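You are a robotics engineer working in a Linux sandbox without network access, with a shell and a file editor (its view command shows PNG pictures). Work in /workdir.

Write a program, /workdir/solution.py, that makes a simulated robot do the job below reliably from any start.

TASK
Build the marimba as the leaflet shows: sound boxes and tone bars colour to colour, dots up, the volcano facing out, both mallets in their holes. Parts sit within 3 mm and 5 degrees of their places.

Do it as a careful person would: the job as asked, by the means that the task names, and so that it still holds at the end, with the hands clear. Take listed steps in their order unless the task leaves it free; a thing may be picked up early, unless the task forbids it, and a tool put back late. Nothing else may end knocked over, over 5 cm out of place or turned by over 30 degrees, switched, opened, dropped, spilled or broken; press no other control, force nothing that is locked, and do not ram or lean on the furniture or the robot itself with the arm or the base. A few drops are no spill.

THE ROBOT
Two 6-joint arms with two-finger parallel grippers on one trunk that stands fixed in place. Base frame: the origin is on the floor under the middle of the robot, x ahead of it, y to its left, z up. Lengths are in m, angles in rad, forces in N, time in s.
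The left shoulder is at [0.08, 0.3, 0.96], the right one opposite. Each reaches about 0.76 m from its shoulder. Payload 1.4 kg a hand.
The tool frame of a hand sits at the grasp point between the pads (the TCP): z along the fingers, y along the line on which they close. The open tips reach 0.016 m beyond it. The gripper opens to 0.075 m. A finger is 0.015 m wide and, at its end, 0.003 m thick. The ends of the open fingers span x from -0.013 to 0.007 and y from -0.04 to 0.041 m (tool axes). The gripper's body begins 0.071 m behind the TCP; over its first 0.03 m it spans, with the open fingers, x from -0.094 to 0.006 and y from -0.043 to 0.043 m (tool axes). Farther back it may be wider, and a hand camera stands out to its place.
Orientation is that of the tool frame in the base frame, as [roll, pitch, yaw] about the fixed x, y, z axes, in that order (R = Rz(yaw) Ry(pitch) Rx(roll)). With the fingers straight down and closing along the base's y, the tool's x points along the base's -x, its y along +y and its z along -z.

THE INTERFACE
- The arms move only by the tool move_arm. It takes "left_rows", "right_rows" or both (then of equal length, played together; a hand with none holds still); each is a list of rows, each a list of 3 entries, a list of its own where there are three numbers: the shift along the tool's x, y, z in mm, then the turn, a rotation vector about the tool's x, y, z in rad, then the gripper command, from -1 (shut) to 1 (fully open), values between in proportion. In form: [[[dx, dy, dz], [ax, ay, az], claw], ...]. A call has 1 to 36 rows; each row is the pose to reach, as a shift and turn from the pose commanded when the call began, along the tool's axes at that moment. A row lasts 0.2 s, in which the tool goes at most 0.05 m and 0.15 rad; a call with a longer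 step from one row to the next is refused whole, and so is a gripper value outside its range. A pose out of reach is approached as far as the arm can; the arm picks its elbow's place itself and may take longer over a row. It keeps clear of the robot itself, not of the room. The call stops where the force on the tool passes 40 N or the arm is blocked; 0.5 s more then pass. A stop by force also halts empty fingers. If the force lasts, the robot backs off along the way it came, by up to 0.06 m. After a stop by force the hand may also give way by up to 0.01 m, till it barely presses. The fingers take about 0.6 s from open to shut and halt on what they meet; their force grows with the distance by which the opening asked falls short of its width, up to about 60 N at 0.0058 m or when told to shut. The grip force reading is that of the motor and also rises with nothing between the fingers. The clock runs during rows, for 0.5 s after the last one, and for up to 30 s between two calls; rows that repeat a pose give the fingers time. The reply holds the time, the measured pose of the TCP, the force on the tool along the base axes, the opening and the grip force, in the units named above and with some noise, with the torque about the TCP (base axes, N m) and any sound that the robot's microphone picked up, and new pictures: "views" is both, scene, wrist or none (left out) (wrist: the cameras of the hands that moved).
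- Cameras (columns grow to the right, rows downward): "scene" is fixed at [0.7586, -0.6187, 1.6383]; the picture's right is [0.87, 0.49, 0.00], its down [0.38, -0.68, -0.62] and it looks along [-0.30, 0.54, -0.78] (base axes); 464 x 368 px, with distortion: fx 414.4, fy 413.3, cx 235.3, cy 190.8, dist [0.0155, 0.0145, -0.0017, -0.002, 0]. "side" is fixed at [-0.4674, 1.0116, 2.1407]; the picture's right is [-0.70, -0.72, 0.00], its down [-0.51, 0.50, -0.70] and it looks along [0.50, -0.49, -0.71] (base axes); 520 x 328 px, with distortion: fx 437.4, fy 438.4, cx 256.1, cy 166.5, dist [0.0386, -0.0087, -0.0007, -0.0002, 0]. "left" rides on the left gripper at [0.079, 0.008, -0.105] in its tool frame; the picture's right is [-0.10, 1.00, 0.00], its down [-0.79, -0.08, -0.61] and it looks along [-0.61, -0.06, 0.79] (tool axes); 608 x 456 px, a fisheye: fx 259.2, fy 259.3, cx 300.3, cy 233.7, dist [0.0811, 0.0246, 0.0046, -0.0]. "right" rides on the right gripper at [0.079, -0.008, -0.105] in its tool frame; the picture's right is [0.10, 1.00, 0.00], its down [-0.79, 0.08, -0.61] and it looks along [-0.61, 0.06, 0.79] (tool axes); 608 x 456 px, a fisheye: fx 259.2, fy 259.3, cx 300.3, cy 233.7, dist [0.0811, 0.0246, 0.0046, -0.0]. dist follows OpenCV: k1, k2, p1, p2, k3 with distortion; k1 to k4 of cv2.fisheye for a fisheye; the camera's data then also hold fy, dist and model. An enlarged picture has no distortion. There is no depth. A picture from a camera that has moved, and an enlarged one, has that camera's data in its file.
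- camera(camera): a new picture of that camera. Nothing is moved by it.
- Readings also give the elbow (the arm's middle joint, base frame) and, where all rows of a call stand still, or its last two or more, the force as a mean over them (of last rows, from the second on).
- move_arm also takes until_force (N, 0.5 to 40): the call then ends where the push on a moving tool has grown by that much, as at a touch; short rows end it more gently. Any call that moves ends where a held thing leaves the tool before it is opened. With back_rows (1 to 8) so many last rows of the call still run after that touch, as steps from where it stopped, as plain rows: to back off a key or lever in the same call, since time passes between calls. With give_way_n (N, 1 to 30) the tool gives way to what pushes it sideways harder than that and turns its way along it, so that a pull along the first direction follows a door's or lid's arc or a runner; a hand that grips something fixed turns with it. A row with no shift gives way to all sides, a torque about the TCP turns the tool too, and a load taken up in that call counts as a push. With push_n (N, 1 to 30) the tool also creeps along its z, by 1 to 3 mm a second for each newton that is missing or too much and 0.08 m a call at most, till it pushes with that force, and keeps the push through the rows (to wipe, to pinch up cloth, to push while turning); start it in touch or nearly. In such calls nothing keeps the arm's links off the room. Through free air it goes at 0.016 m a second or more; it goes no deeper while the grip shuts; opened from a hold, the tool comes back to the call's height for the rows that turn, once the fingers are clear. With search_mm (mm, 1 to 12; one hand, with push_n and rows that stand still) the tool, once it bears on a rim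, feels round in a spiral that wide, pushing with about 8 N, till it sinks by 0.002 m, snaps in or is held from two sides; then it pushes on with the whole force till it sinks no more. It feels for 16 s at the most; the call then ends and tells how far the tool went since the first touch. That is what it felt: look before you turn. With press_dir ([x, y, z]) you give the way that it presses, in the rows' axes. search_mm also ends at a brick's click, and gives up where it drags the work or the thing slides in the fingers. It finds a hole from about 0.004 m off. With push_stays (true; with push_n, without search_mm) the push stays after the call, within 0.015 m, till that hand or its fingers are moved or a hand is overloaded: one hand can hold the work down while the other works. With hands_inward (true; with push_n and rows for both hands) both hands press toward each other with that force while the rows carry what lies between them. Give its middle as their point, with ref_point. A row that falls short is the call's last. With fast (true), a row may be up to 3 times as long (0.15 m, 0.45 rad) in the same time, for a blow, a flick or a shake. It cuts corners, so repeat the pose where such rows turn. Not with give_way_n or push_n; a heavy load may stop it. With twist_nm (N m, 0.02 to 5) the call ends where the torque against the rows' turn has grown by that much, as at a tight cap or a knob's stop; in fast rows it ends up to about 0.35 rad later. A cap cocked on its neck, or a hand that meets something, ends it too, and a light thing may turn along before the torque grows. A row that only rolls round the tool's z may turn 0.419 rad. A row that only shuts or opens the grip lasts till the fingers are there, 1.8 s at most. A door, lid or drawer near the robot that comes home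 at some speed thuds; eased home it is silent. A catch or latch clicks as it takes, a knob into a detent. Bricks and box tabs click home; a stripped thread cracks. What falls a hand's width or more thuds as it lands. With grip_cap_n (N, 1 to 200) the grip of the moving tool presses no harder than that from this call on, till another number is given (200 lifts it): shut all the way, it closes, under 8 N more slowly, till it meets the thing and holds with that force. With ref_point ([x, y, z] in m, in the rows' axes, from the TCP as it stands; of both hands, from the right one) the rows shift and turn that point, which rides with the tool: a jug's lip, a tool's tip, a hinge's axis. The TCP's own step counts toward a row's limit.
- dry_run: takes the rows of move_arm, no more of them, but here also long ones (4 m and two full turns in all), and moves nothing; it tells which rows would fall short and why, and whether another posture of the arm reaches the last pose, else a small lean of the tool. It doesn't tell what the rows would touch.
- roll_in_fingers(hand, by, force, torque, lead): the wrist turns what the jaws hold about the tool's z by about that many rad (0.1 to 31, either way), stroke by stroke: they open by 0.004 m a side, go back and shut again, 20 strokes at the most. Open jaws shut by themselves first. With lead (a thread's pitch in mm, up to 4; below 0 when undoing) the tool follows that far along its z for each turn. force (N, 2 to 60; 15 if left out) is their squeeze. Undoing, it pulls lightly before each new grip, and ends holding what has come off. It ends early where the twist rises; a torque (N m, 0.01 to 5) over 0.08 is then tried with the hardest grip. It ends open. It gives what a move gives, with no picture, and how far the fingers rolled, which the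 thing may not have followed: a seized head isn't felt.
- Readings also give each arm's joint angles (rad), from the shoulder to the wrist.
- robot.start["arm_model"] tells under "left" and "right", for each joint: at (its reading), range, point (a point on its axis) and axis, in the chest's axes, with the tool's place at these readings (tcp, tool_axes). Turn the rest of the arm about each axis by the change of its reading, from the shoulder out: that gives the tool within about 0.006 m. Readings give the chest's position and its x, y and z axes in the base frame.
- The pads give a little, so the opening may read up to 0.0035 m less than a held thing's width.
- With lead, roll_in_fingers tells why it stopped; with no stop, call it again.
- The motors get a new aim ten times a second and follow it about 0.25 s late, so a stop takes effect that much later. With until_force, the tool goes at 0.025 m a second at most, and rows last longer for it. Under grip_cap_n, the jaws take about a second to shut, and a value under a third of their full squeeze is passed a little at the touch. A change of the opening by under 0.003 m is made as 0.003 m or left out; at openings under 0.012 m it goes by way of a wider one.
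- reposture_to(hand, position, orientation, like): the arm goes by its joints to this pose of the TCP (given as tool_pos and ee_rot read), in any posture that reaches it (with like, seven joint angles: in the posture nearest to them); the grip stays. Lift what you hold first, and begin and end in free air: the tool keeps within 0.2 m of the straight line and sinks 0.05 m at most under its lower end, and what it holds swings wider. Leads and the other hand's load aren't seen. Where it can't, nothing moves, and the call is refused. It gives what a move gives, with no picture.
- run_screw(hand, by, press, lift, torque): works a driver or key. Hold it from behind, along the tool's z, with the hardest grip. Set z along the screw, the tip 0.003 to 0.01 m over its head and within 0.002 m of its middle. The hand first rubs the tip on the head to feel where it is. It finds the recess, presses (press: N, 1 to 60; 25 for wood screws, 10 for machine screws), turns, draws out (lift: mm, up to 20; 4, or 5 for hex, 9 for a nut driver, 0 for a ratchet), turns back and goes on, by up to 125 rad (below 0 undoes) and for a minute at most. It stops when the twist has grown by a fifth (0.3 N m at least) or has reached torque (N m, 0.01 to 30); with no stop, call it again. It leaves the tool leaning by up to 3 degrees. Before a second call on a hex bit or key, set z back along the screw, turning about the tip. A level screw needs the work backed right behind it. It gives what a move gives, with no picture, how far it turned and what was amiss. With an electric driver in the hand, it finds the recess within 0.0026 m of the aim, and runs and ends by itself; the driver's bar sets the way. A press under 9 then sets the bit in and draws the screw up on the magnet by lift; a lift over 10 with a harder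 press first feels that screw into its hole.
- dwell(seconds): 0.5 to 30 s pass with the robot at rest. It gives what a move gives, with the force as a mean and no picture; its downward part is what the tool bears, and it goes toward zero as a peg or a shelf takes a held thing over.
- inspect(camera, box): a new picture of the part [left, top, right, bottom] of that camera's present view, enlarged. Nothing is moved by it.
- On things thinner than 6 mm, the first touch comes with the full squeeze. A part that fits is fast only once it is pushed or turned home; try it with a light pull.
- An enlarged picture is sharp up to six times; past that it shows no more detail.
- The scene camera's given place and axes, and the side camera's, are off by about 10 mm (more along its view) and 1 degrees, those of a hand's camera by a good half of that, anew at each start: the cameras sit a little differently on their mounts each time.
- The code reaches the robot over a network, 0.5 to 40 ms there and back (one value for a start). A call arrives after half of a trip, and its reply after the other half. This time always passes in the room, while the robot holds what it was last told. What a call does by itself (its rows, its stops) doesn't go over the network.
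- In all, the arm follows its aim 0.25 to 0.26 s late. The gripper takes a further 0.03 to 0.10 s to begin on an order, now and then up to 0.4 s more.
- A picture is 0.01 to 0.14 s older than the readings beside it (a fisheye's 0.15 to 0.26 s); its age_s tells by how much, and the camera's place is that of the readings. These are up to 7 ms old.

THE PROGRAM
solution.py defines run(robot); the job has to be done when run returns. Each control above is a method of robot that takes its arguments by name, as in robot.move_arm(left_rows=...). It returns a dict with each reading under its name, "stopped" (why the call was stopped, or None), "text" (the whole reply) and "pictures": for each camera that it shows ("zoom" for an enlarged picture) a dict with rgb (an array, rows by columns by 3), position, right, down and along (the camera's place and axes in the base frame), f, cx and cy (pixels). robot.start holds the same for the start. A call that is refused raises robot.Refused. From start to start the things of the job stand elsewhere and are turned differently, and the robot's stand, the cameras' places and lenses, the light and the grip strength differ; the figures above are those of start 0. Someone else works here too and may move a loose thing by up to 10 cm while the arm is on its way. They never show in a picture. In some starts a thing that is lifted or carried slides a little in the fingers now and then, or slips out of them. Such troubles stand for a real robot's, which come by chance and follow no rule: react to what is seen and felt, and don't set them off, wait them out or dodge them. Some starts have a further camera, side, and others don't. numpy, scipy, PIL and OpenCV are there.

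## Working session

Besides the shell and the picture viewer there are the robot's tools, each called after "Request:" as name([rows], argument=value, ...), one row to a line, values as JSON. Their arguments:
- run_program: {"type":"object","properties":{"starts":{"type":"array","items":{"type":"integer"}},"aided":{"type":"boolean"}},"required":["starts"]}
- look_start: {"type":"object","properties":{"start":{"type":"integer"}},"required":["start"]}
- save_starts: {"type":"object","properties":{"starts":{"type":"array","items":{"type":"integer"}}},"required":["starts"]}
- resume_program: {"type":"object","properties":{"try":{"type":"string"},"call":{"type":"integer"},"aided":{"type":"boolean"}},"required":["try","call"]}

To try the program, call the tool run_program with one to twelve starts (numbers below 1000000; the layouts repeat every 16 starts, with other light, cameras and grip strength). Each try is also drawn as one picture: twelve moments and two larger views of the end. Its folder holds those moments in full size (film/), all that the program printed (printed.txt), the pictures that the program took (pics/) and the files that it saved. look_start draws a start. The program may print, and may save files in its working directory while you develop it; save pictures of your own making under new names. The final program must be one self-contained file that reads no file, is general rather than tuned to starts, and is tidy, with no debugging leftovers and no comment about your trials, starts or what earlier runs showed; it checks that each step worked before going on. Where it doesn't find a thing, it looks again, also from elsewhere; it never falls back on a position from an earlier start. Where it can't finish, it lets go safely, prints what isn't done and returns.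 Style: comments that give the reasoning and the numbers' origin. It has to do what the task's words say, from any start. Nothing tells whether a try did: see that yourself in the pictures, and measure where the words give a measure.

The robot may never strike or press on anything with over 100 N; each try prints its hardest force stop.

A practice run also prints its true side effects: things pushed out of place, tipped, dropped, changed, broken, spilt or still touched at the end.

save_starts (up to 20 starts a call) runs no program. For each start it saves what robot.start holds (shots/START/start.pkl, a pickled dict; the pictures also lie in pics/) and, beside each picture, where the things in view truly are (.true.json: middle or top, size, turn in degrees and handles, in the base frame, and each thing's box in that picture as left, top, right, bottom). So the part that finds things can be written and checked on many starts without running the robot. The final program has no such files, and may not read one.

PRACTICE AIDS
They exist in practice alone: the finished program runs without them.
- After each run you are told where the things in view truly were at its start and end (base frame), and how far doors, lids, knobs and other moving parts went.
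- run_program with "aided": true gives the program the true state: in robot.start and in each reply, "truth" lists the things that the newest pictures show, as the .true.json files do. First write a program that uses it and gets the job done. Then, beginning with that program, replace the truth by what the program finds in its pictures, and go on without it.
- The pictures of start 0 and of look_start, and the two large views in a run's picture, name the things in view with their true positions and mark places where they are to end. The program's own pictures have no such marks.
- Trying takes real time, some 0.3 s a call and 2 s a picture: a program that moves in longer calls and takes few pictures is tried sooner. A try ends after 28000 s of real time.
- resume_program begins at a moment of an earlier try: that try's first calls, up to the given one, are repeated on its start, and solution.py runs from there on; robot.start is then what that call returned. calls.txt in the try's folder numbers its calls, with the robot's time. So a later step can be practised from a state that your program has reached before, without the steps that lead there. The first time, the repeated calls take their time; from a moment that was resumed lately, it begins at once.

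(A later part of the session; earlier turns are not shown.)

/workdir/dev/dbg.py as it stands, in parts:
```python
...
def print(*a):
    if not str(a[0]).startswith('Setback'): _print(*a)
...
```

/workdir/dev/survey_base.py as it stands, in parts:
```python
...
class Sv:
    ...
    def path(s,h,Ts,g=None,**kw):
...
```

Request:
run_program(starts=[98,99,100,101,102,103,104,105,106,107])

```text
start 98: the program ran to its end; ended at 1702 s after 1021 calls; force stops 0; side effects: none; picture: runs/024_start98/film.png
truly, at the start (base frame, m): marimba frame middle [0.582, 0.01, 0.82], turned 160.0 degrees; red sound box middle [0.275, -0.115, 0.808], turned -90.0 degrees; red dotted tone bar middle [0.522, 0.215, 0.746], turned -90.0 degrees; orange sound box middle [0.214, -0.167, 0.754], turned 89.0 degrees; orange dotted tone bar middle [0.437, -0.261, 0.746], turned -75.0 degrees; yellow sound box middle [0.275, -0.215, 0.801], turned -90.0 degrees; yellow dotted tone bar middle [0.247, 0.368, 0.746], turned 11.0 degrees; green sound box middle [0.275, 0.135, 0.797], turned -90.0 degrees; green dotted tone bar middle [0.407, -0.455, 0.746], turned 6.0 degrees; teal sound box middle [0.275, -0.015, 0.794], turned -90.0 degrees; teal dotted tone bar middle [0.478, 0.415, 0.746], turned 167.0 degrees; blue sound box middle [0.275, -0.165, 0.79], turned -90.0 degrees; blue dotted tone bar middle [0.532, -0.486, 0.746], turned 168.0 degrees; purple sound box middle [0.275, 0.085, 0.787], turned -90.0 degrees; purple dotted tone bar middle [0.287, -0.364, 0.746], turned 154.0 degrees; pink sound box middle [0.275, -0.065, 0.783], turned -90.0 degrees
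truly, at the end (base frame, m): marimba frame middle [0.58, -0.013, 0.82], turned 140.0 degrees; red sound box middle [0.71, -0.124, 0.818], turned 141.0 degrees; red dotted tone bar middle [0.71, -0.124, 0.89], turned 140.0 degrees; orange sound box middle [0.675, -0.094, 0.821], turned -39.0 degrees; orange dotted tone bar middle [0.674, -0.096, 0.89], turned 139.0 degrees; yellow sound box middle [0.639, -0.065, 0.825], turned 140.0 degrees; yellow dotted tone bar middle [0.638, -0.066, 0.89], turned -40.0 degrees; green sound box middle [0.604, -0.035, 0.828], turned -40.0 degrees; green dotted tone bar middle [0.604, -0.036, 0.89], turned 140.0 degrees; teal sound box middle [0.569, -0.006, 0.832], turned -40.0 degrees; teal dotted tone bar middle [0.569, -0.007, 0.89], turned -39.0 degrees; blue sound box middle [0.533, 0.023, 0.835], turned -39.0 degrees; blue dotted tone bar middle [0.533, 0.023, 0.89], turned -40.0 degrees; purple sound box middle [0.498, 0.052, 0.839], turned -39.0 degrees; purple dotted tone bar middle [0.497, 0.052, 0.89], turned 140.0 degrees; pink sound box middle [0.463, 0.081, 0.842], turned -40.0 degrees
Setback: the frame hardly moved.
Setback: the red box can't be put in as it lies in the hand.
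Setback: the frame hardly moved.
Setback: from close by the orange bar lies otherwise.
The marimba is built.

start 99: the program ran to its end; ended at 1596 s after 982 calls; force stops 0; side effects: none; picture: runs/024_start99/film.png
truly, at the start (base frame, m): marimba frame middle [0.52, 0.101, 0.82], turned -90.0 degrees; red sound box middle [0.266, 0.24, 0.754], turned -94.0 degrees; red dotted tone bar middle [0.687, 0.306, 0.746], turned -1.0 degrees; orange sound box middle [0.269, 0.139, 0.797], turned 24.0 degrees; orange dotted tone bar middle [0.439, -0.272, 0.746], turned 6.0 degrees; yellow sound box middle [0.266, -0.087, 0.758], turned -10.0 degrees; yellow dotted tone bar middle [0.284, 0.512, 0.746], turned -1.0 degrees; green sound box middle [0.391, 0.311, 0.754], turned 70.0 degrees; green dotted tone bar middle [0.371, -0.23, 0.746], turned -7.0 degrees; teal sound box middle [0.257, 0.065, 0.754], turned 87.0 degrees; teal dotted tone bar middle [0.459, 0.482, 0.746], turned -9.0 degrees; blue sound box middle [0.388, -0.003, 0.754], turned 60.0 degrees; blue dotted tone bar middle [0.579, -0.346, 0.746], turned -48.0 degrees; purple sound box middle [0.391, 0.133, 0.754], turned -96.0 degrees; purple dotted tone bar middle [0.283, -0.225, 0.746], turned -2.0 degrees; pink sound box middle [0.344, 0.393, 0.758], turned 47.0 degrees
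truly, at the end (base frame, m): marimba frame middle [0.52, 0.101, 0.82], turned -90.0 degrees; red sound box middle [0.521, 0.273, 0.818], turned 91.0 degrees; red dotted tone bar middle [0.52, 0.273, 0.89], turned 90.0 degrees; orange sound box middle [0.521, 0.228, 0.821], turned 90.0 degrees; orange dotted tone bar middle [0.522, 0.228, 0.89], turned 90.0 degrees; yellow sound box middle [0.521, 0.182, 0.825], turned -90.0 degrees; yellow dotted tone bar middle [0.521, 0.182, 0.89], turned -90.0 degrees; green sound box middle [0.522, 0.136, 0.828], turned -90.0 degrees; green dotted tone bar middle [0.521, 0.136, 0.89], turned 91.0 degrees; teal sound box middle [0.522, 0.09, 0.832], turned 90.0 degrees; teal dotted tone bar middle [0.521, 0.089, 0.89], turned -89.0 degrees; blue sound box middle [0.523, 0.044, 0.835], turned -89.0 degrees; blue dotted tone bar middle [0.522, 0.044, 0.89], turned -89.0 degrees; purple sound box middle [0.523, -0.003, 0.839], turned -89.0 degrees; purple dotted tone bar middle [0.522, -0.003, 0.89], turned -90.0 degrees; pink sound box middle [0.523, -0.049, 0.842], turned -90.0 degrees
Setback: a finger has landed on or beside the green box.
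Setback: from close by there is no room for that grasp on the panel.
Setback: the right hand can't get at the panel.
The marimba is built.

start 100: the program ran to its end; ended at 1976 s after 1215 calls; force stops 0; side effects: none; picture: runs/024_start100/film.png
truly, at the start (base frame, m): marimba frame middle [0.568, 0.059, 0.82], turned -90.0 degrees; red sound box middle [0.613, -0.23, 0.754], turned -154.0 degrees; red dotted tone bar middle [0.559, 0.437, 0.746], turned -5.0 degrees; orange sound box middle [0.308, 0.299, 0.754], turned -122.0 degrees; orange dotted tone bar middle [0.489, -0.36, 0.746], turned 8.0 degrees; yellow sound box middle [0.311, -0.106, 0.754], turned 104.0 degrees; yellow dotted tone bar middle [0.354, 0.458, 0.746], turned 1.0 degrees; green sound box middle [0.795, 0.25, 0.754], turned -139.0 degrees; green dotted tone bar middle [0.416, -0.329, 0.746], turned -5.0 degrees; teal sound box middle [0.31, 0.135, 0.754], turned -105.0 degrees; teal dotted tone bar middle [0.489, 0.424, 0.746], turned -3.0 degrees; blue sound box middle [0.3, 0.013, 0.754], turned 76.0 degrees; blue dotted tone bar middle [0.624, -0.325, 0.746], turned -80.0 degrees; purple sound box middle [0.439, 0.037, 0.754], turned -87.0 degrees; purple dotted tone bar middle [0.353, -0.354, 0.746], turned -173.0 degrees; pink sound box middle [0.375, 0.035, 0.783], turned -90.0 degrees
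truly, at the end (base frame, m): marimba frame middle [0.568, 0.059, 0.82], turned -90.0 degrees; red sound box middle [0.57, 0.231, 0.818], turned -89.0 degrees; red dotted tone bar middle [0.569, 0.23, 0.89], turned -90.0 degrees; orange sound box middle [0.57, 0.185, 0.821], turned -88.0 degrees; orange dotted tone bar middle [0.569, 0.185, 0.89], turned -90.0 degrees; yellow sound box middle [0.57, 0.139, 0.825], turned 90.0 degrees; yellow dotted tone bar middle [0.569, 0.139, 0.89], turned -90.0 degrees; green sound box middle [0.569, 0.093, 0.828], turned 90.0 degrees; green dotted tone bar middle [0.57, 0.093, 0.89], turned 90.0 degrees; teal sound box middle [0.57, 0.047, 0.832], turned -90.0 degrees; teal dotted tone bar middle [0.569, 0.048, 0.89], turned 90.0 degrees; blue sound box middle [0.569, 0.001, 0.835], turned 90.0 degrees; blue dotted tone bar middle [0.571, 0.0, 0.89], turned -90.0 degrees; purple sound box middle [0.57, -0.046, 0.839], turned 90.0 degrees; purple dotted tone bar middle [0.57, -0.046, 0.89], turned -90.0 degrees; pink sound box middle [0.57, -0.092, 0.842], turned -90.0 degrees
Setback: from close by the green box lies otherwise.
Setback: the green box isn't quite where it was.
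Setback: a finger has landed on or beside the teal box.
Setback: the panel isn't where it should be.
Setback: the teal bar can't be put in as it lies in the hand.
The marimba is built.

start 101: the program ran to its end; ended at 2001 s after 1217 calls; force stops 0; side effects: none; picture: runs/024_start101/film.png
truly, at the start (base frame, m): marimba frame middle [0.487, 0.074, 0.82], turned -91.0 degrees; red sound box middle [0.275, -0.015, 0.808], turned -90.0 degrees; red dotted tone bar middle [0.455, 0.443, 0.746], turned 4.0 degrees; orange sound box middle [0.359, 0.101, 0.773], turned -154.0 degrees; orange dotted tone bar middle [0.432, -0.324, 0.746], turned 7.0 degrees; yellow sound box middle [0.193, -0.02, 0.768], turned 83.0 degrees; yellow dotted tone bar middle [0.26, 0.446, 0.746], turned -4.0 degrees; green sound box middle [0.275, 0.235, 0.797], turned -90.0 degrees; green dotted tone bar middle [0.338, -0.395, 0.746], turned -26.0 degrees; teal sound box middle [0.205, 0.058, 0.754], turned -96.0 degrees; teal dotted tone bar middle [0.391, 0.453, 0.746], turned -3.0 degrees; blue sound box middle [0.333, -0.224, 0.754], turned 50.0 degrees; blue dotted tone bar middle [0.535, -0.318, 0.746], turned -164.0 degrees; purple sound box middle [0.342, 0.154, 0.754], turned 83.0 degrees; purple dotted tone bar middle [0.235, -0.272, 0.746], turned -10.0 degrees; pink sound box middle [0.215, 0.234, 0.754], turned -124.0 degrees
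truly, at the end (base frame, m): marimba frame middle [0.475, 0.071, 0.82], turned -94.0 degrees; red sound box middle [0.489, 0.243, 0.818], turned 86.0 degrees; red dotted tone bar middle [0.488, 0.242, 0.89], turned 86.0 degrees; orange sound box middle [0.485, 0.197, 0.821], turned 86.0 degrees; orange dotted tone bar middle [0.485, 0.198, 0.89], turned 86.0 degrees; yellow sound box middle [0.483, 0.151, 0.825], turned 86.0 degrees; yellow dotted tone bar middle [0.482, 0.15, 0.89], turned -94.0 degrees; green sound box middle [0.48, 0.104, 0.828], turned 86.0 degrees; green dotted tone bar middle [0.48, 0.104, 0.89], turned -94.0 degrees; teal sound box middle [0.477, 0.06, 0.832], turned 86.0 degrees; teal dotted tone bar middle [0.475, 0.06, 0.89], turned -94.0 degrees; blue sound box middle [0.473, 0.014, 0.835], turned -94.0 degrees; blue dotted tone bar middle [0.472, 0.013, 0.89], turned -94.0 degrees; purple sound box middle [0.47, -0.033, 0.839], turned -94.0 degrees; purple dotted tone bar middle [0.471, -0.033, 0.89], turned -94.0 degrees; pink sound box middle [0.467, -0.078, 0.842], turned -94.0 degrees
Setback: the orange box isn't where it should be.
Setback: the yellow box hardly moved.
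Setback: the pink box isn't where it should be.
Setback: the teal bar hasn't gone home.
Setback: a finger has landed on or beside the pink bar.
The marimba is built.

start 102: the program ran to its end; ended at 1679 s after 1160 calls; force stops 0; side effects: none; picture: runs/024_start102/film.png
truly, at the start (base frame, m): marimba frame middle [0.518, -0.041, 0.82], turned -90.0 degrees; red sound box middle [0.325, -0.115, 0.808], turned -90.0 degrees; red dotted tone bar middle [0.525, 0.356, 0.746], turned 21.0 degrees; orange sound box middle [0.325, 0.035, 0.804], turned -90.0 degrees; orange dotted tone bar middle [0.425, -0.403, 0.746], turned 3.0 degrees; yellow sound box middle [0.399, -0.189, 0.754], turned -96.0 degrees; yellow dotted tone bar middle [0.31, 0.381, 0.746], turned 0.0 degrees; green sound box middle [0.325, 0.135, 0.797], turned -90.0 degrees; green dotted tone bar middle [0.362, -0.418, 0.746], turned -3.0 degrees; teal sound box middle [0.679, -0.107, 0.754], turned 149.0 degrees; teal dotted tone bar middle [0.433, 0.364, 0.746], turned 6.0 degrees; blue sound box middle [0.391, 0.026, 0.754], turned -85.0 degrees; blue dotted tone bar middle [0.571, -0.508, 0.746], turned -161.0 degrees; purple sound box middle [0.254, 0.137, 0.754], turned -101.0 degrees; purple dotted tone bar middle [0.288, -0.379, 0.746], turned -9.0 degrees; pink sound box middle [0.325, -0.065, 0.783], turned -90.0 degrees
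truly, at the end (base frame, m): marimba frame middle [0.578, -0.025, 0.82], turned -110.0 degrees; red sound box middle [0.64, 0.135, 0.818], turned -110.0 degrees; red dotted tone bar middle [0.64, 0.136, 0.89], turned 70.0 degrees; orange sound box middle [0.624, 0.092, 0.821], turned -110.0 degrees; orange dotted tone bar middle [0.624, 0.093, 0.89], turned 70.0 degrees; yellow sound box middle [0.609, 0.05, 0.825], turned -110.0 degrees; yellow dotted tone bar middle [0.608, 0.049, 0.89], turned -110.0 degrees; green sound box middle [0.592, 0.006, 0.828], turned -110.0 degrees; green dotted tone bar middle [0.592, 0.006, 0.89], turned -110.0 degrees; teal sound box middle [0.576, -0.037, 0.832], turned 70.0 degrees; teal dotted tone bar middle [0.576, -0.037, 0.89], turned -110.0 degrees; blue sound box middle [0.561, -0.08, 0.835], turned -110.0 degrees; blue dotted tone bar middle [0.559, -0.08, 0.89], turned -110.0 degrees; purple sound box middle [0.544, -0.123, 0.839], turned 70.0 degrees; purple dotted tone bar middle [0.543, -0.124, 0.89], turned -110.0 degrees; pink sound box middle [0.528, -0.166, 0.842], turned -110.0 degrees
Setback: the second mallet won't go in.
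Setback: the stand isn't quite where it was.
Setback: the right arm refused a move: row 24 steps farther than a row can; nothing moved.
The marimba is built.

start 103: the program ran to its end; ended at 1294 s after 857 calls; force stops 0; side effects: none; picture: runs/024_start103/film.png
truly, at the start (base frame, m): marimba frame middle [0.418, 0.009, 0.82], turned -90.0 degrees; red sound box middle [0.339, -0.261, 0.754], turned -48.0 degrees; red dotted tone bar middle [0.408, 0.37, 0.746], turned -1.0 degrees; orange sound box middle [0.216, 0.071, 0.804], turned -90.0 degrees; orange dotted tone bar middle [0.391, -0.477, 0.746], turned 29.0 degrees; yellow sound box middle [0.304, -0.096, 0.768], turned -76.0 degrees; yellow dotted tone bar middle [0.255, 0.413, 0.746], turned 1.0 degrees; green sound box middle [0.29, 0.241, 0.754], turned -90.0 degrees; green dotted tone bar middle [0.286, -0.344, 0.746], turned 14.0 degrees; teal sound box middle [0.287, -0.014, 0.754], turned -59.0 degrees; teal dotted tone bar middle [0.672, 0.114, 0.746], turned -4.0 degrees; blue sound box middle [0.216, -0.129, 0.79], turned -90.0 degrees; blue dotted tone bar middle [0.478, -0.3, 0.746], turned -125.0 degrees; purple sound box middle [0.334, 0.325, 0.754], turned -38.0 degrees; purple dotted tone bar middle [0.199, -0.358, 0.746], turned 14.0 degrees; pink sound box middle [0.216, -0.029, 0.783], turned -90.0 degrees
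truly, at the end (base frame, m): marimba frame middle [0.416, 0.009, 0.82], turned -90.0 degrees; red sound box middle [0.419, 0.181, 0.818], turned 90.0 degrees; red dotted tone bar middle [0.419, 0.182, 0.89], turned 90.0 degrees; orange sound box middle [0.419, 0.135, 0.821], turned -91.0 degrees; orange dotted tone bar middle [0.419, 0.134, 0.89], turned 90.0 degrees; yellow sound box middle [0.418, 0.089, 0.825], turned -90.0 degrees; yellow dotted tone bar middle [0.418, 0.09, 0.89], turned -90.0 degrees; green sound box middle [0.419, 0.043, 0.828], turned -90.0 degrees; green dotted tone bar middle [0.417, 0.042, 0.89], turned 90.0 degrees; teal sound box middle [0.418, -0.002, 0.832], turned -91.0 degrees; teal dotted tone bar middle [0.418, -0.002, 0.89], turned 90.0 degrees; blue sound box middle [0.418, -0.049, 0.835], turned -90.0 degrees; blue dotted tone bar middle [0.418, -0.05, 0.89], turned -90.0 degrees; purple sound box middle [0.418, -0.094, 0.839], turned 89.0 degrees; purple dotted tone bar middle [0.417, -0.095, 0.89], turned 90.0 degrees; pink sound box middle [0.418, -0.14, 0.842], turned -91.0 degrees
Setback: from close by the yellow box lies otherwise.
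The marimba is built.

start 104: the program ran to its end; ended at 1531 s after 967 calls; force stops 0; side effects: none; picture: runs/024_start104/film.png
truly, at the start (base frame, m): marimba frame middle [0.468, 0.059, 0.82], turned -90.0 degrees; red sound box middle [0.222, -0.228, 0.754], turned -29.0 degrees; red dotted tone bar middle [0.438, 0.443, 0.746], turned 8.0 degrees; orange sound box middle [0.339, 0.289, 0.754], turned -90.0 degrees; orange dotted tone bar middle [0.376, -0.333, 0.746], turned 5.0 degrees; yellow sound box middle [0.275, -0.115, 0.801], turned -90.0 degrees; yellow dotted tone bar middle [0.207, 0.319, 0.746], turned 1.0 degrees; green sound box middle [0.346, 0.175, 0.754], turned -96.0 degrees; green dotted tone bar middle [0.321, -0.31, 0.746], turned 0.0 degrees; teal sound box middle [0.275, 0.085, 0.794], turned -90.0 degrees; teal dotted tone bar middle [0.309, 0.497, 0.746], turned 67.0 degrees; blue sound box middle [0.337, -0.177, 0.754], turned -109.0 degrees; blue dotted tone bar middle [0.528, -0.352, 0.746], turned -46.0 degrees; purple sound box middle [0.638, 0.15, 0.754], turned -81.0 degrees; purple dotted tone bar middle [0.259, -0.368, 0.746], turned -172.0 degrees; pink sound box middle [0.275, 0.035, 0.783], turned -90.0 degrees
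truly, at the end (base frame, m): marimba frame middle [0.481, -0.045, 0.82], turned -91.0 degrees; red sound box middle [0.488, 0.128, 0.818], turned 89.0 degrees; red dotted tone bar middle [0.487, 0.128, 0.89], turned -91.0 degrees; orange sound box middle [0.487, 0.082, 0.821], turned -91.0 degrees; orange dotted tone bar middle [0.485, 0.08, 0.89], turned 89.0 degrees; yellow sound box middle [0.486, 0.036, 0.825], turned -91.0 degrees; yellow dotted tone bar middle [0.484, 0.035, 0.89], turned -90.0 degrees; green sound box middle [0.485, -0.01, 0.828], turned 89.0 degrees; green dotted tone bar middle [0.484, -0.011, 0.89], turned -91.0 degrees; teal sound box middle [0.484, -0.056, 0.832], turned -91.0 degrees; teal dotted tone bar middle [0.482, -0.056, 0.89], turned 88.0 degrees; blue sound box middle [0.483, -0.102, 0.835], turned 89.0 degrees; blue dotted tone bar middle [0.481, -0.103, 0.89], turned -91.0 degrees; purple sound box middle [0.482, -0.149, 0.839], turned 89.0 degrees; purple dotted tone bar middle [0.481, -0.148, 0.89], turned -92.0 degrees; pink sound box middle [0.48, -0.194, 0.842], turned -91.0 degrees
Setback: the green box isn't quite where it was.
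Setback: the frame hardly moved.
Setback: the frame hardly moved.
The marimba is built.

start 105: the program ran to its end; ended at 1892 s after 1117 calls; force stops 0; side effects: none; picture: runs/024_start105/film.png
truly, at the start (base frame, m): marimba frame middle [0.518, -0.041, 0.82], turned -90.0 degrees; red sound box middle [0.403, -0.202, 0.754], turned 82.0 degrees; red dotted tone bar middle [0.487, 0.316, 0.746], turned 0.0 degrees; orange sound box middle [0.245, -0.026, 0.754], turned -86.0 degrees; orange dotted tone bar middle [0.427, -0.386, 0.746], turned -4.0 degrees; yellow sound box middle [0.539, -0.494, 0.754], turned -95.0 degrees; yellow dotted tone bar middle [0.289, 0.332, 0.746], turned -5.0 degrees; green sound box middle [0.263, -0.182, 0.754], turned 88.0 degrees; green dotted tone bar middle [0.358, -0.381, 0.746], turned 3.0 degrees; teal sound box middle [0.412, 0.011, 0.754], turned 135.0 degrees; teal dotted tone bar middle [0.435, 0.35, 0.746], turned -3.0 degrees; blue sound box middle [0.642, -0.128, 0.754], turned -61.0 degrees; blue dotted tone bar middle [0.572, -0.345, 0.746], turned -51.0 degrees; purple sound box middle [0.266, 0.193, 0.754], turned 100.0 degrees; purple dotted tone bar middle [0.299, -0.376, 0.746], turned -3.0 degrees; pink sound box middle [0.386, 0.163, 0.754], turned 82.0 degrees
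truly, at the end (base frame, m): marimba frame middle [0.496, -0.038, 0.82], turned -108.0 degrees; red sound box middle [0.551, 0.125, 0.818], turned -108.0 degrees; red dotted tone bar middle [0.55, 0.125, 0.89], turned 72.0 degrees; orange sound box middle [0.537, 0.081, 0.821], turned 72.0 degrees; orange dotted tone bar middle [0.536, 0.082, 0.89], turned 72.0 degrees; yellow sound box middle [0.523, 0.038, 0.825], turned -108.0 degrees; yellow dotted tone bar middle [0.522, 0.038, 0.89], turned -108.0 degrees; green sound box middle [0.508, -0.007, 0.828], turned -108.0 degrees; green dotted tone bar middle [0.508, -0.007, 0.89], turned -108.0 degrees; teal sound box middle [0.494, -0.05, 0.832], turned -108.0 degrees; teal dotted tone bar middle [0.493, -0.049, 0.89], turned -108.0 degrees; blue sound box middle [0.48, -0.094, 0.835], turned -108.0 degrees; blue dotted tone bar middle [0.478, -0.094, 0.89], turned -108.0 degrees; purple sound box middle [0.467, -0.137, 0.839], turned 72.0 degrees; purple dotted tone bar middle [0.465, -0.138, 0.89], turned -108.0 degrees; pink sound box middle [0.452, -0.182, 0.842], turned -108.0 degrees
Setback: from close by there is no room for that grasp on the yellow box.
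Setback: the left hand can't get at the yellow box.
Setback: a finger has landed on or beside the pink box.
Setback: a finger has landed on or beside the pink box.
Setback: the frame hardly moved.
Setback: the fingers don't get round the blue box.
Setback: the fingers don't get round the purple bar.
The marimba is built.

start 106: the program ran to its end; ended at 1386 s after 888 calls; force stops 0; side effects: none; picture: runs/024_start106/film.png
truly, at the start (base frame, m): marimba frame middle [0.536, 0.009, 0.82], turned -90.0 degrees; red sound box middle [0.379, 0.189, 0.773], turned 173.0 degrees; red dotted tone bar middle [0.537, 0.414, 0.746], turned 1.0 degrees; orange sound box middle [0.325, 0.085, 0.804], turned -90.0 degrees; orange dotted tone bar middle [0.461, -0.338, 0.746], turned 159.0 degrees; yellow sound box middle [0.397, -0.029, 0.754], turned 77.0 degrees; yellow dotted tone bar middle [0.292, 0.409, 0.746], turned 1.0 degrees; green sound box middle [0.391, 0.291, 0.754], turned -61.0 degrees; green dotted tone bar middle [0.373, -0.336, 0.746], turned 4.0 degrees; teal sound box middle [0.248, 0.049, 0.754], turned 87.0 degrees; teal dotted tone bar middle [0.485, 0.362, 0.746], turned 176.0 degrees; blue sound box middle [0.254, -0.137, 0.754], turned -107.0 degrees; blue dotted tone bar middle [0.597, -0.323, 0.746], turned 171.0 degrees; purple sound box middle [0.266, 0.218, 0.754], turned -91.0 degrees; purple dotted tone bar middle [0.301, -0.411, 0.746], turned 162.0 degrees; pink sound box middle [0.389, -0.101, 0.767], turned 17.0 degrees
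truly, at the end (base frame, m): marimba frame middle [0.536, 0.009, 0.82], turned -90.0 degrees; red sound box middle [0.539, 0.181, 0.818], turned 90.0 degrees; red dotted tone bar middle [0.538, 0.181, 0.89], turned -90.0 degrees; orange sound box middle [0.538, 0.135, 0.821], turned -90.0 degrees; orange dotted tone bar middle [0.539, 0.135, 0.89], turned -90.0 degrees; yellow sound box middle [0.539, 0.089, 0.825], turned -90.0 degrees; yellow dotted tone bar middle [0.538, 0.089, 0.89], turned -90.0 degrees; green sound box middle [0.539, 0.044, 0.828], turned -90.0 degrees; green dotted tone bar middle [0.538, 0.044, 0.89], turned 90.0 degrees; teal sound box middle [0.539, -0.002, 0.832], turned -91.0 degrees; teal dotted tone bar middle [0.538, -0.003, 0.89], turned -90.0 degrees; blue sound box middle [0.538, -0.049, 0.835], turned -91.0 degrees; blue dotted tone bar middle [0.538, -0.049, 0.89], turned 90.0 degrees; purple sound box middle [0.538, -0.094, 0.839], turned 90.0 degrees; purple dotted tone bar middle [0.538, -0.094, 0.89], turned 90.0 degrees; pink sound box middle [0.538, -0.14, 0.842], turned 90.0 degrees
Setback: the purple bar isn't where it should be.
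The marimba is built.

start 107: the program ran to its end; ended at 1506 s after 958 calls; force stops 0; side effects: none; picture: runs/024_start107/film.png
truly, at the start (base frame, m): marimba frame middle [0.594, 0.041, 0.82], turned -93.0 degrees; red sound box middle [0.313, 0.112, 0.754], turned -91.0 degrees; red dotted tone bar middle [0.575, 0.427, 0.746], turned 19.0 degrees; orange sound box middle [0.448, 0.162, 0.773], turned 179.0 degrees; orange dotted tone bar middle [0.558, -0.436, 0.746], turned -37.0 degrees; yellow sound box middle [0.347, -0.215, 0.754], turned 6.0 degrees; yellow dotted tone bar middle [0.371, 0.489, 0.746], turned -3.0 degrees; green sound box middle [0.446, 0.225, 0.754], turned 75.0 degrees; green dotted tone bar middle [0.437, -0.321, 0.746], turned -10.0 degrees; teal sound box middle [0.435, -0.165, 0.754], turned -75.0 degrees; teal dotted tone bar middle [0.495, 0.435, 0.746], turned 3.0 degrees; blue sound box middle [0.447, -0.064, 0.764], turned 74.0 degrees; blue dotted tone bar middle [0.606, -0.281, 0.746], turned 129.0 degrees; purple sound box middle [0.376, 0.185, 0.787], turned -90.0 degrees; purple dotted tone bar middle [0.348, -0.384, 0.746], turned -159.0 degrees; pink sound box middle [0.441, 0.016, 0.754], turned -98.0 degrees
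truly, at the end (base frame, m): marimba frame middle [0.594, 0.041, 0.82], turned -93.0 degrees; red sound box middle [0.604, 0.212, 0.818], turned -93.0 degrees; red dotted tone bar middle [0.604, 0.212, 0.89], turned -92.0 degrees; orange sound box middle [0.602, 0.166, 0.821], turned 87.0 degrees; orange dotted tone bar middle [0.601, 0.166, 0.89], turned 87.0 degrees; yellow sound box middle [0.599, 0.12, 0.825], turned 88.0 degrees; yellow dotted tone bar middle [0.599, 0.121, 0.89], turned -92.0 degrees; green sound box middle [0.598, 0.075, 0.828], turned 87.0 degrees; green dotted tone bar middle [0.597, 0.075, 0.89], turned 88.0 degrees; teal sound box middle [0.596, 0.029, 0.832], turned 87.0 degrees; teal dotted tone bar middle [0.595, 0.028, 0.89], turned 88.0 degrees; blue sound box middle [0.594, -0.017, 0.835], turned -93.0 degrees; blue dotted tone bar middle [0.594, -0.017, 0.89], turned 87.0 degrees; purple sound box middle [0.592, -0.063, 0.839], turned -93.0 degrees; purple dotted tone bar middle [0.591, -0.064, 0.89], turned -93.0 degrees; pink sound box middle [0.59, -0.109, 0.842], turned -93.0 degrees
Setback: the jaws don't hold the blue box as planned.
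Setback: the fingers don't get round the purple bar.
The marimba is built.
```

```bash
cd /workdir; ls runs/024_start98 runs/024_start98/film; ls runs/024_start98/pics | tail -8; cat dev/ends.py dev/mont.py; python -c "
from PIL import Image;print(Image.open('runs/024_start98/film.png').size)"
```

```text
runs/024_start98:
calls.txt
film
film.png
pics
printed.txt
solution.py

runs/024_start98/film:
00_0s.png
01_45s.png
02_125s.png
03_185s.png
04_266s.png
05_390s.png
06_510s.png
07_768s.png
08_1059s.png
09_1309s.png
10_1534s.png
11_1702s.png
992_zoom.json
992_zoom.png
995_zoom.json
995_zoom.png
997_zoom.json
997_zoom.png
998_zoom.json
998_zoom.png
"the last film frame of some runs, cropped round the marimba"
import cv2,glob,sys,numpy as np
ims=[]
for d in sys.argv[1:]:
    fs=sorted(glob.glob(d+'/film/*.png'));im=cv2.imread(fs[-1]);hsv=cv2.cvtColor(im,cv2.COLOR_BGR2HSV).astype(int)
    m=((hsv[...,0]<9)|(hsv[...,0]>175))&(hsv[...,1]>160)&(hsv[...,2]>90)
    s=cv2.GaussianBlur(m.astype(np.float32),(0,0),22)*cv2.GaussianBlur(np.abs(cv2.Laplacian(im[...,2].astype(np.float32),-1)),(0,0),22);y,x=np.unravel_index(s.argmax(),s.shape)
    c=cv2.resize(cv2.getRectSubPix(im,(200,190),(float(x)+8,float(y)+18)),None,fx=2,fy=2,interpolation=cv2.INTER_CUBIC);cv2.putText(c,d.split('start')[1],(4,20),0,.7,(0,255,255),2);ims.append(c)
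while len(ims)%4: ims.append(0*ims[0])
cv2.imwrite('/workdir/v/m.png',np.vstack([np.hstack(ims[k:k+4]) for k in range(0,len(ims),4)]))
import sys, cv2, numpy as np
def mont(files, out, cols=2, scale=1.0):
    ims=[cv2.imread(f) if isinstance(f,str) else f for f in files]
    ims=[cv2.resize(i,None,fx=scale,fy=scale,interpolation=cv2.INTER_CUBIC if scale>1 else cv2.INTER_AREA) for i in ims if i is not None]
    h=max(i.shape[0] for i in ims); w=max(i.shape[1] for i in ims)
    rows=(len(ims)+cols-1)//cols
    M=np.zeros((rows*h,cols*w,3),np.uint8)
    for k,i in enumerate(ims):
        M[(k//cols)*h:(k//cols)*h+i.shape[0],(k%cols)*w:(k%cols)*w+i.shape[1]]=i
    cv2.imwrite(out,M)
if __name__=='__main__':
    mont(sys.argv[4:],sys.argv[1],int(sys.argv[2]),float(sys.argv[3]))
(1280, 1000)
```

View /workdir/runs/024_start98/film.png

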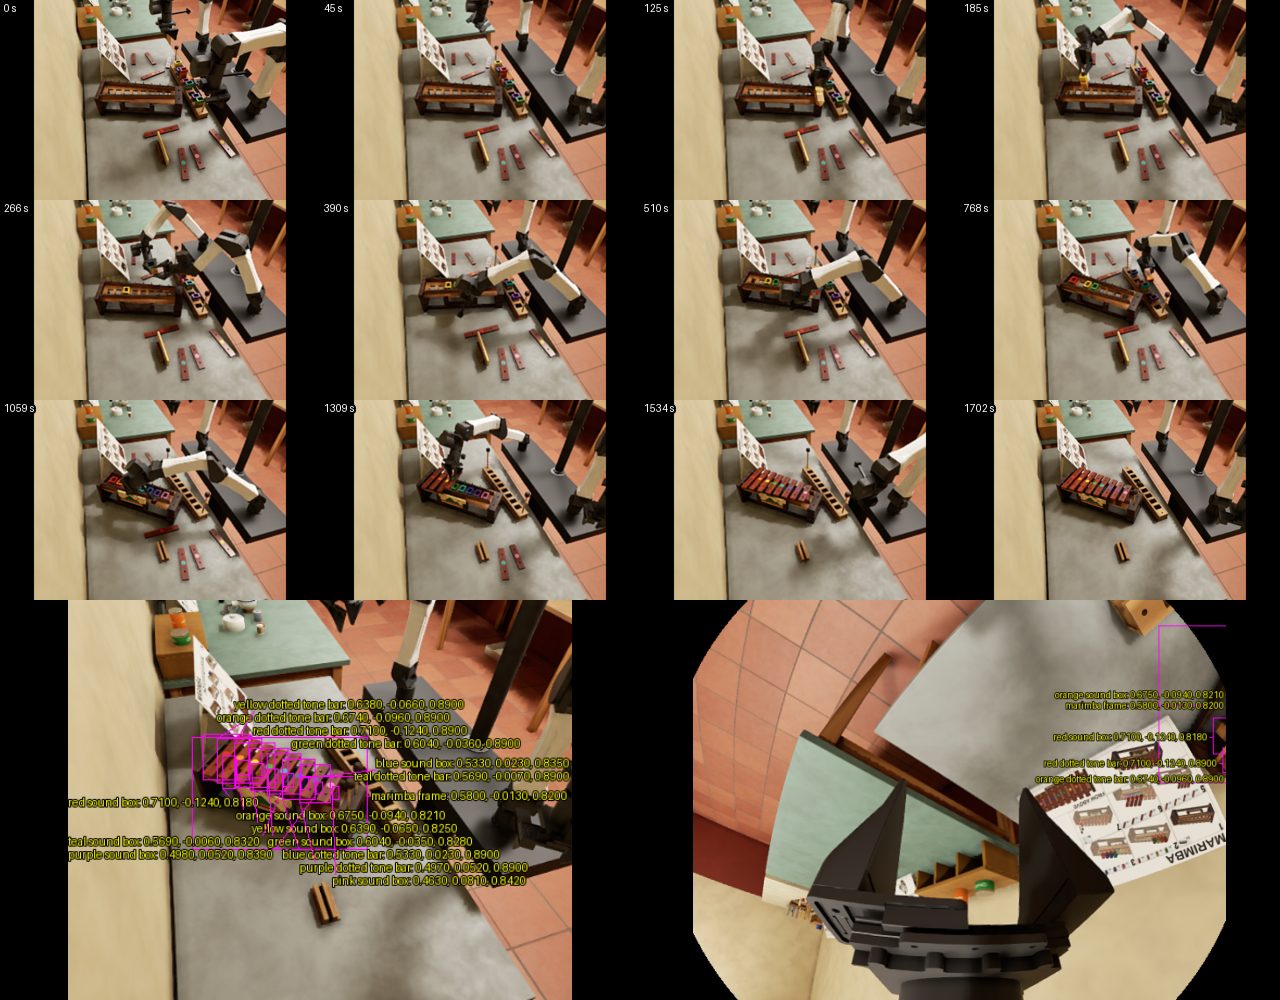

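```bash
cd /workdir; cat > dev/lasts.py <<'E'
"per run: last film frame + the last hand pictures; two runs to a sheet"
import cv2,glob,sys,os,numpy as np
def row(d):
    fs=sorted(glob.glob(d+'/pics/*_zoom.png'),key=lambda f:int(os.path.basename(f).split('_')[0]))[-5:]
    im=cv2.imread(sorted(glob.glob(d+'/film/*.png'))[-1]);h,w=im.shape[:2]
    ims=[cv2.resize(im[:,(w-504)//2:(w+504)//2],(500,336))]+[cv2.resize(cv2.imread(f),(500,336),interpolation=cv2.INTER_AREA) for f in fs]
    cv2.putText(ims[0],d.split('start')[1],(4,24),0,.9,(0,255,255),2)
    return np.vstack([np.hstack(ims[:3]),np.hstack(ims[3:])])
D=sys.argv[1:]
for k in range(0,len(D),2): cv2.imwrite(f'/workdir/v/e{k//2}.png',np.vstack([row(d) for d in D[k:k+2]]))
E
python dev/lasts.py $(for s in 98 99 100 101 102 103 104 105 106 107; do echo runs/024_start$s; done); ls v/e*.png
```

```text
v/e0.png
v/e1.png
v/e2.png
v/e3.png
v/e4.png
```

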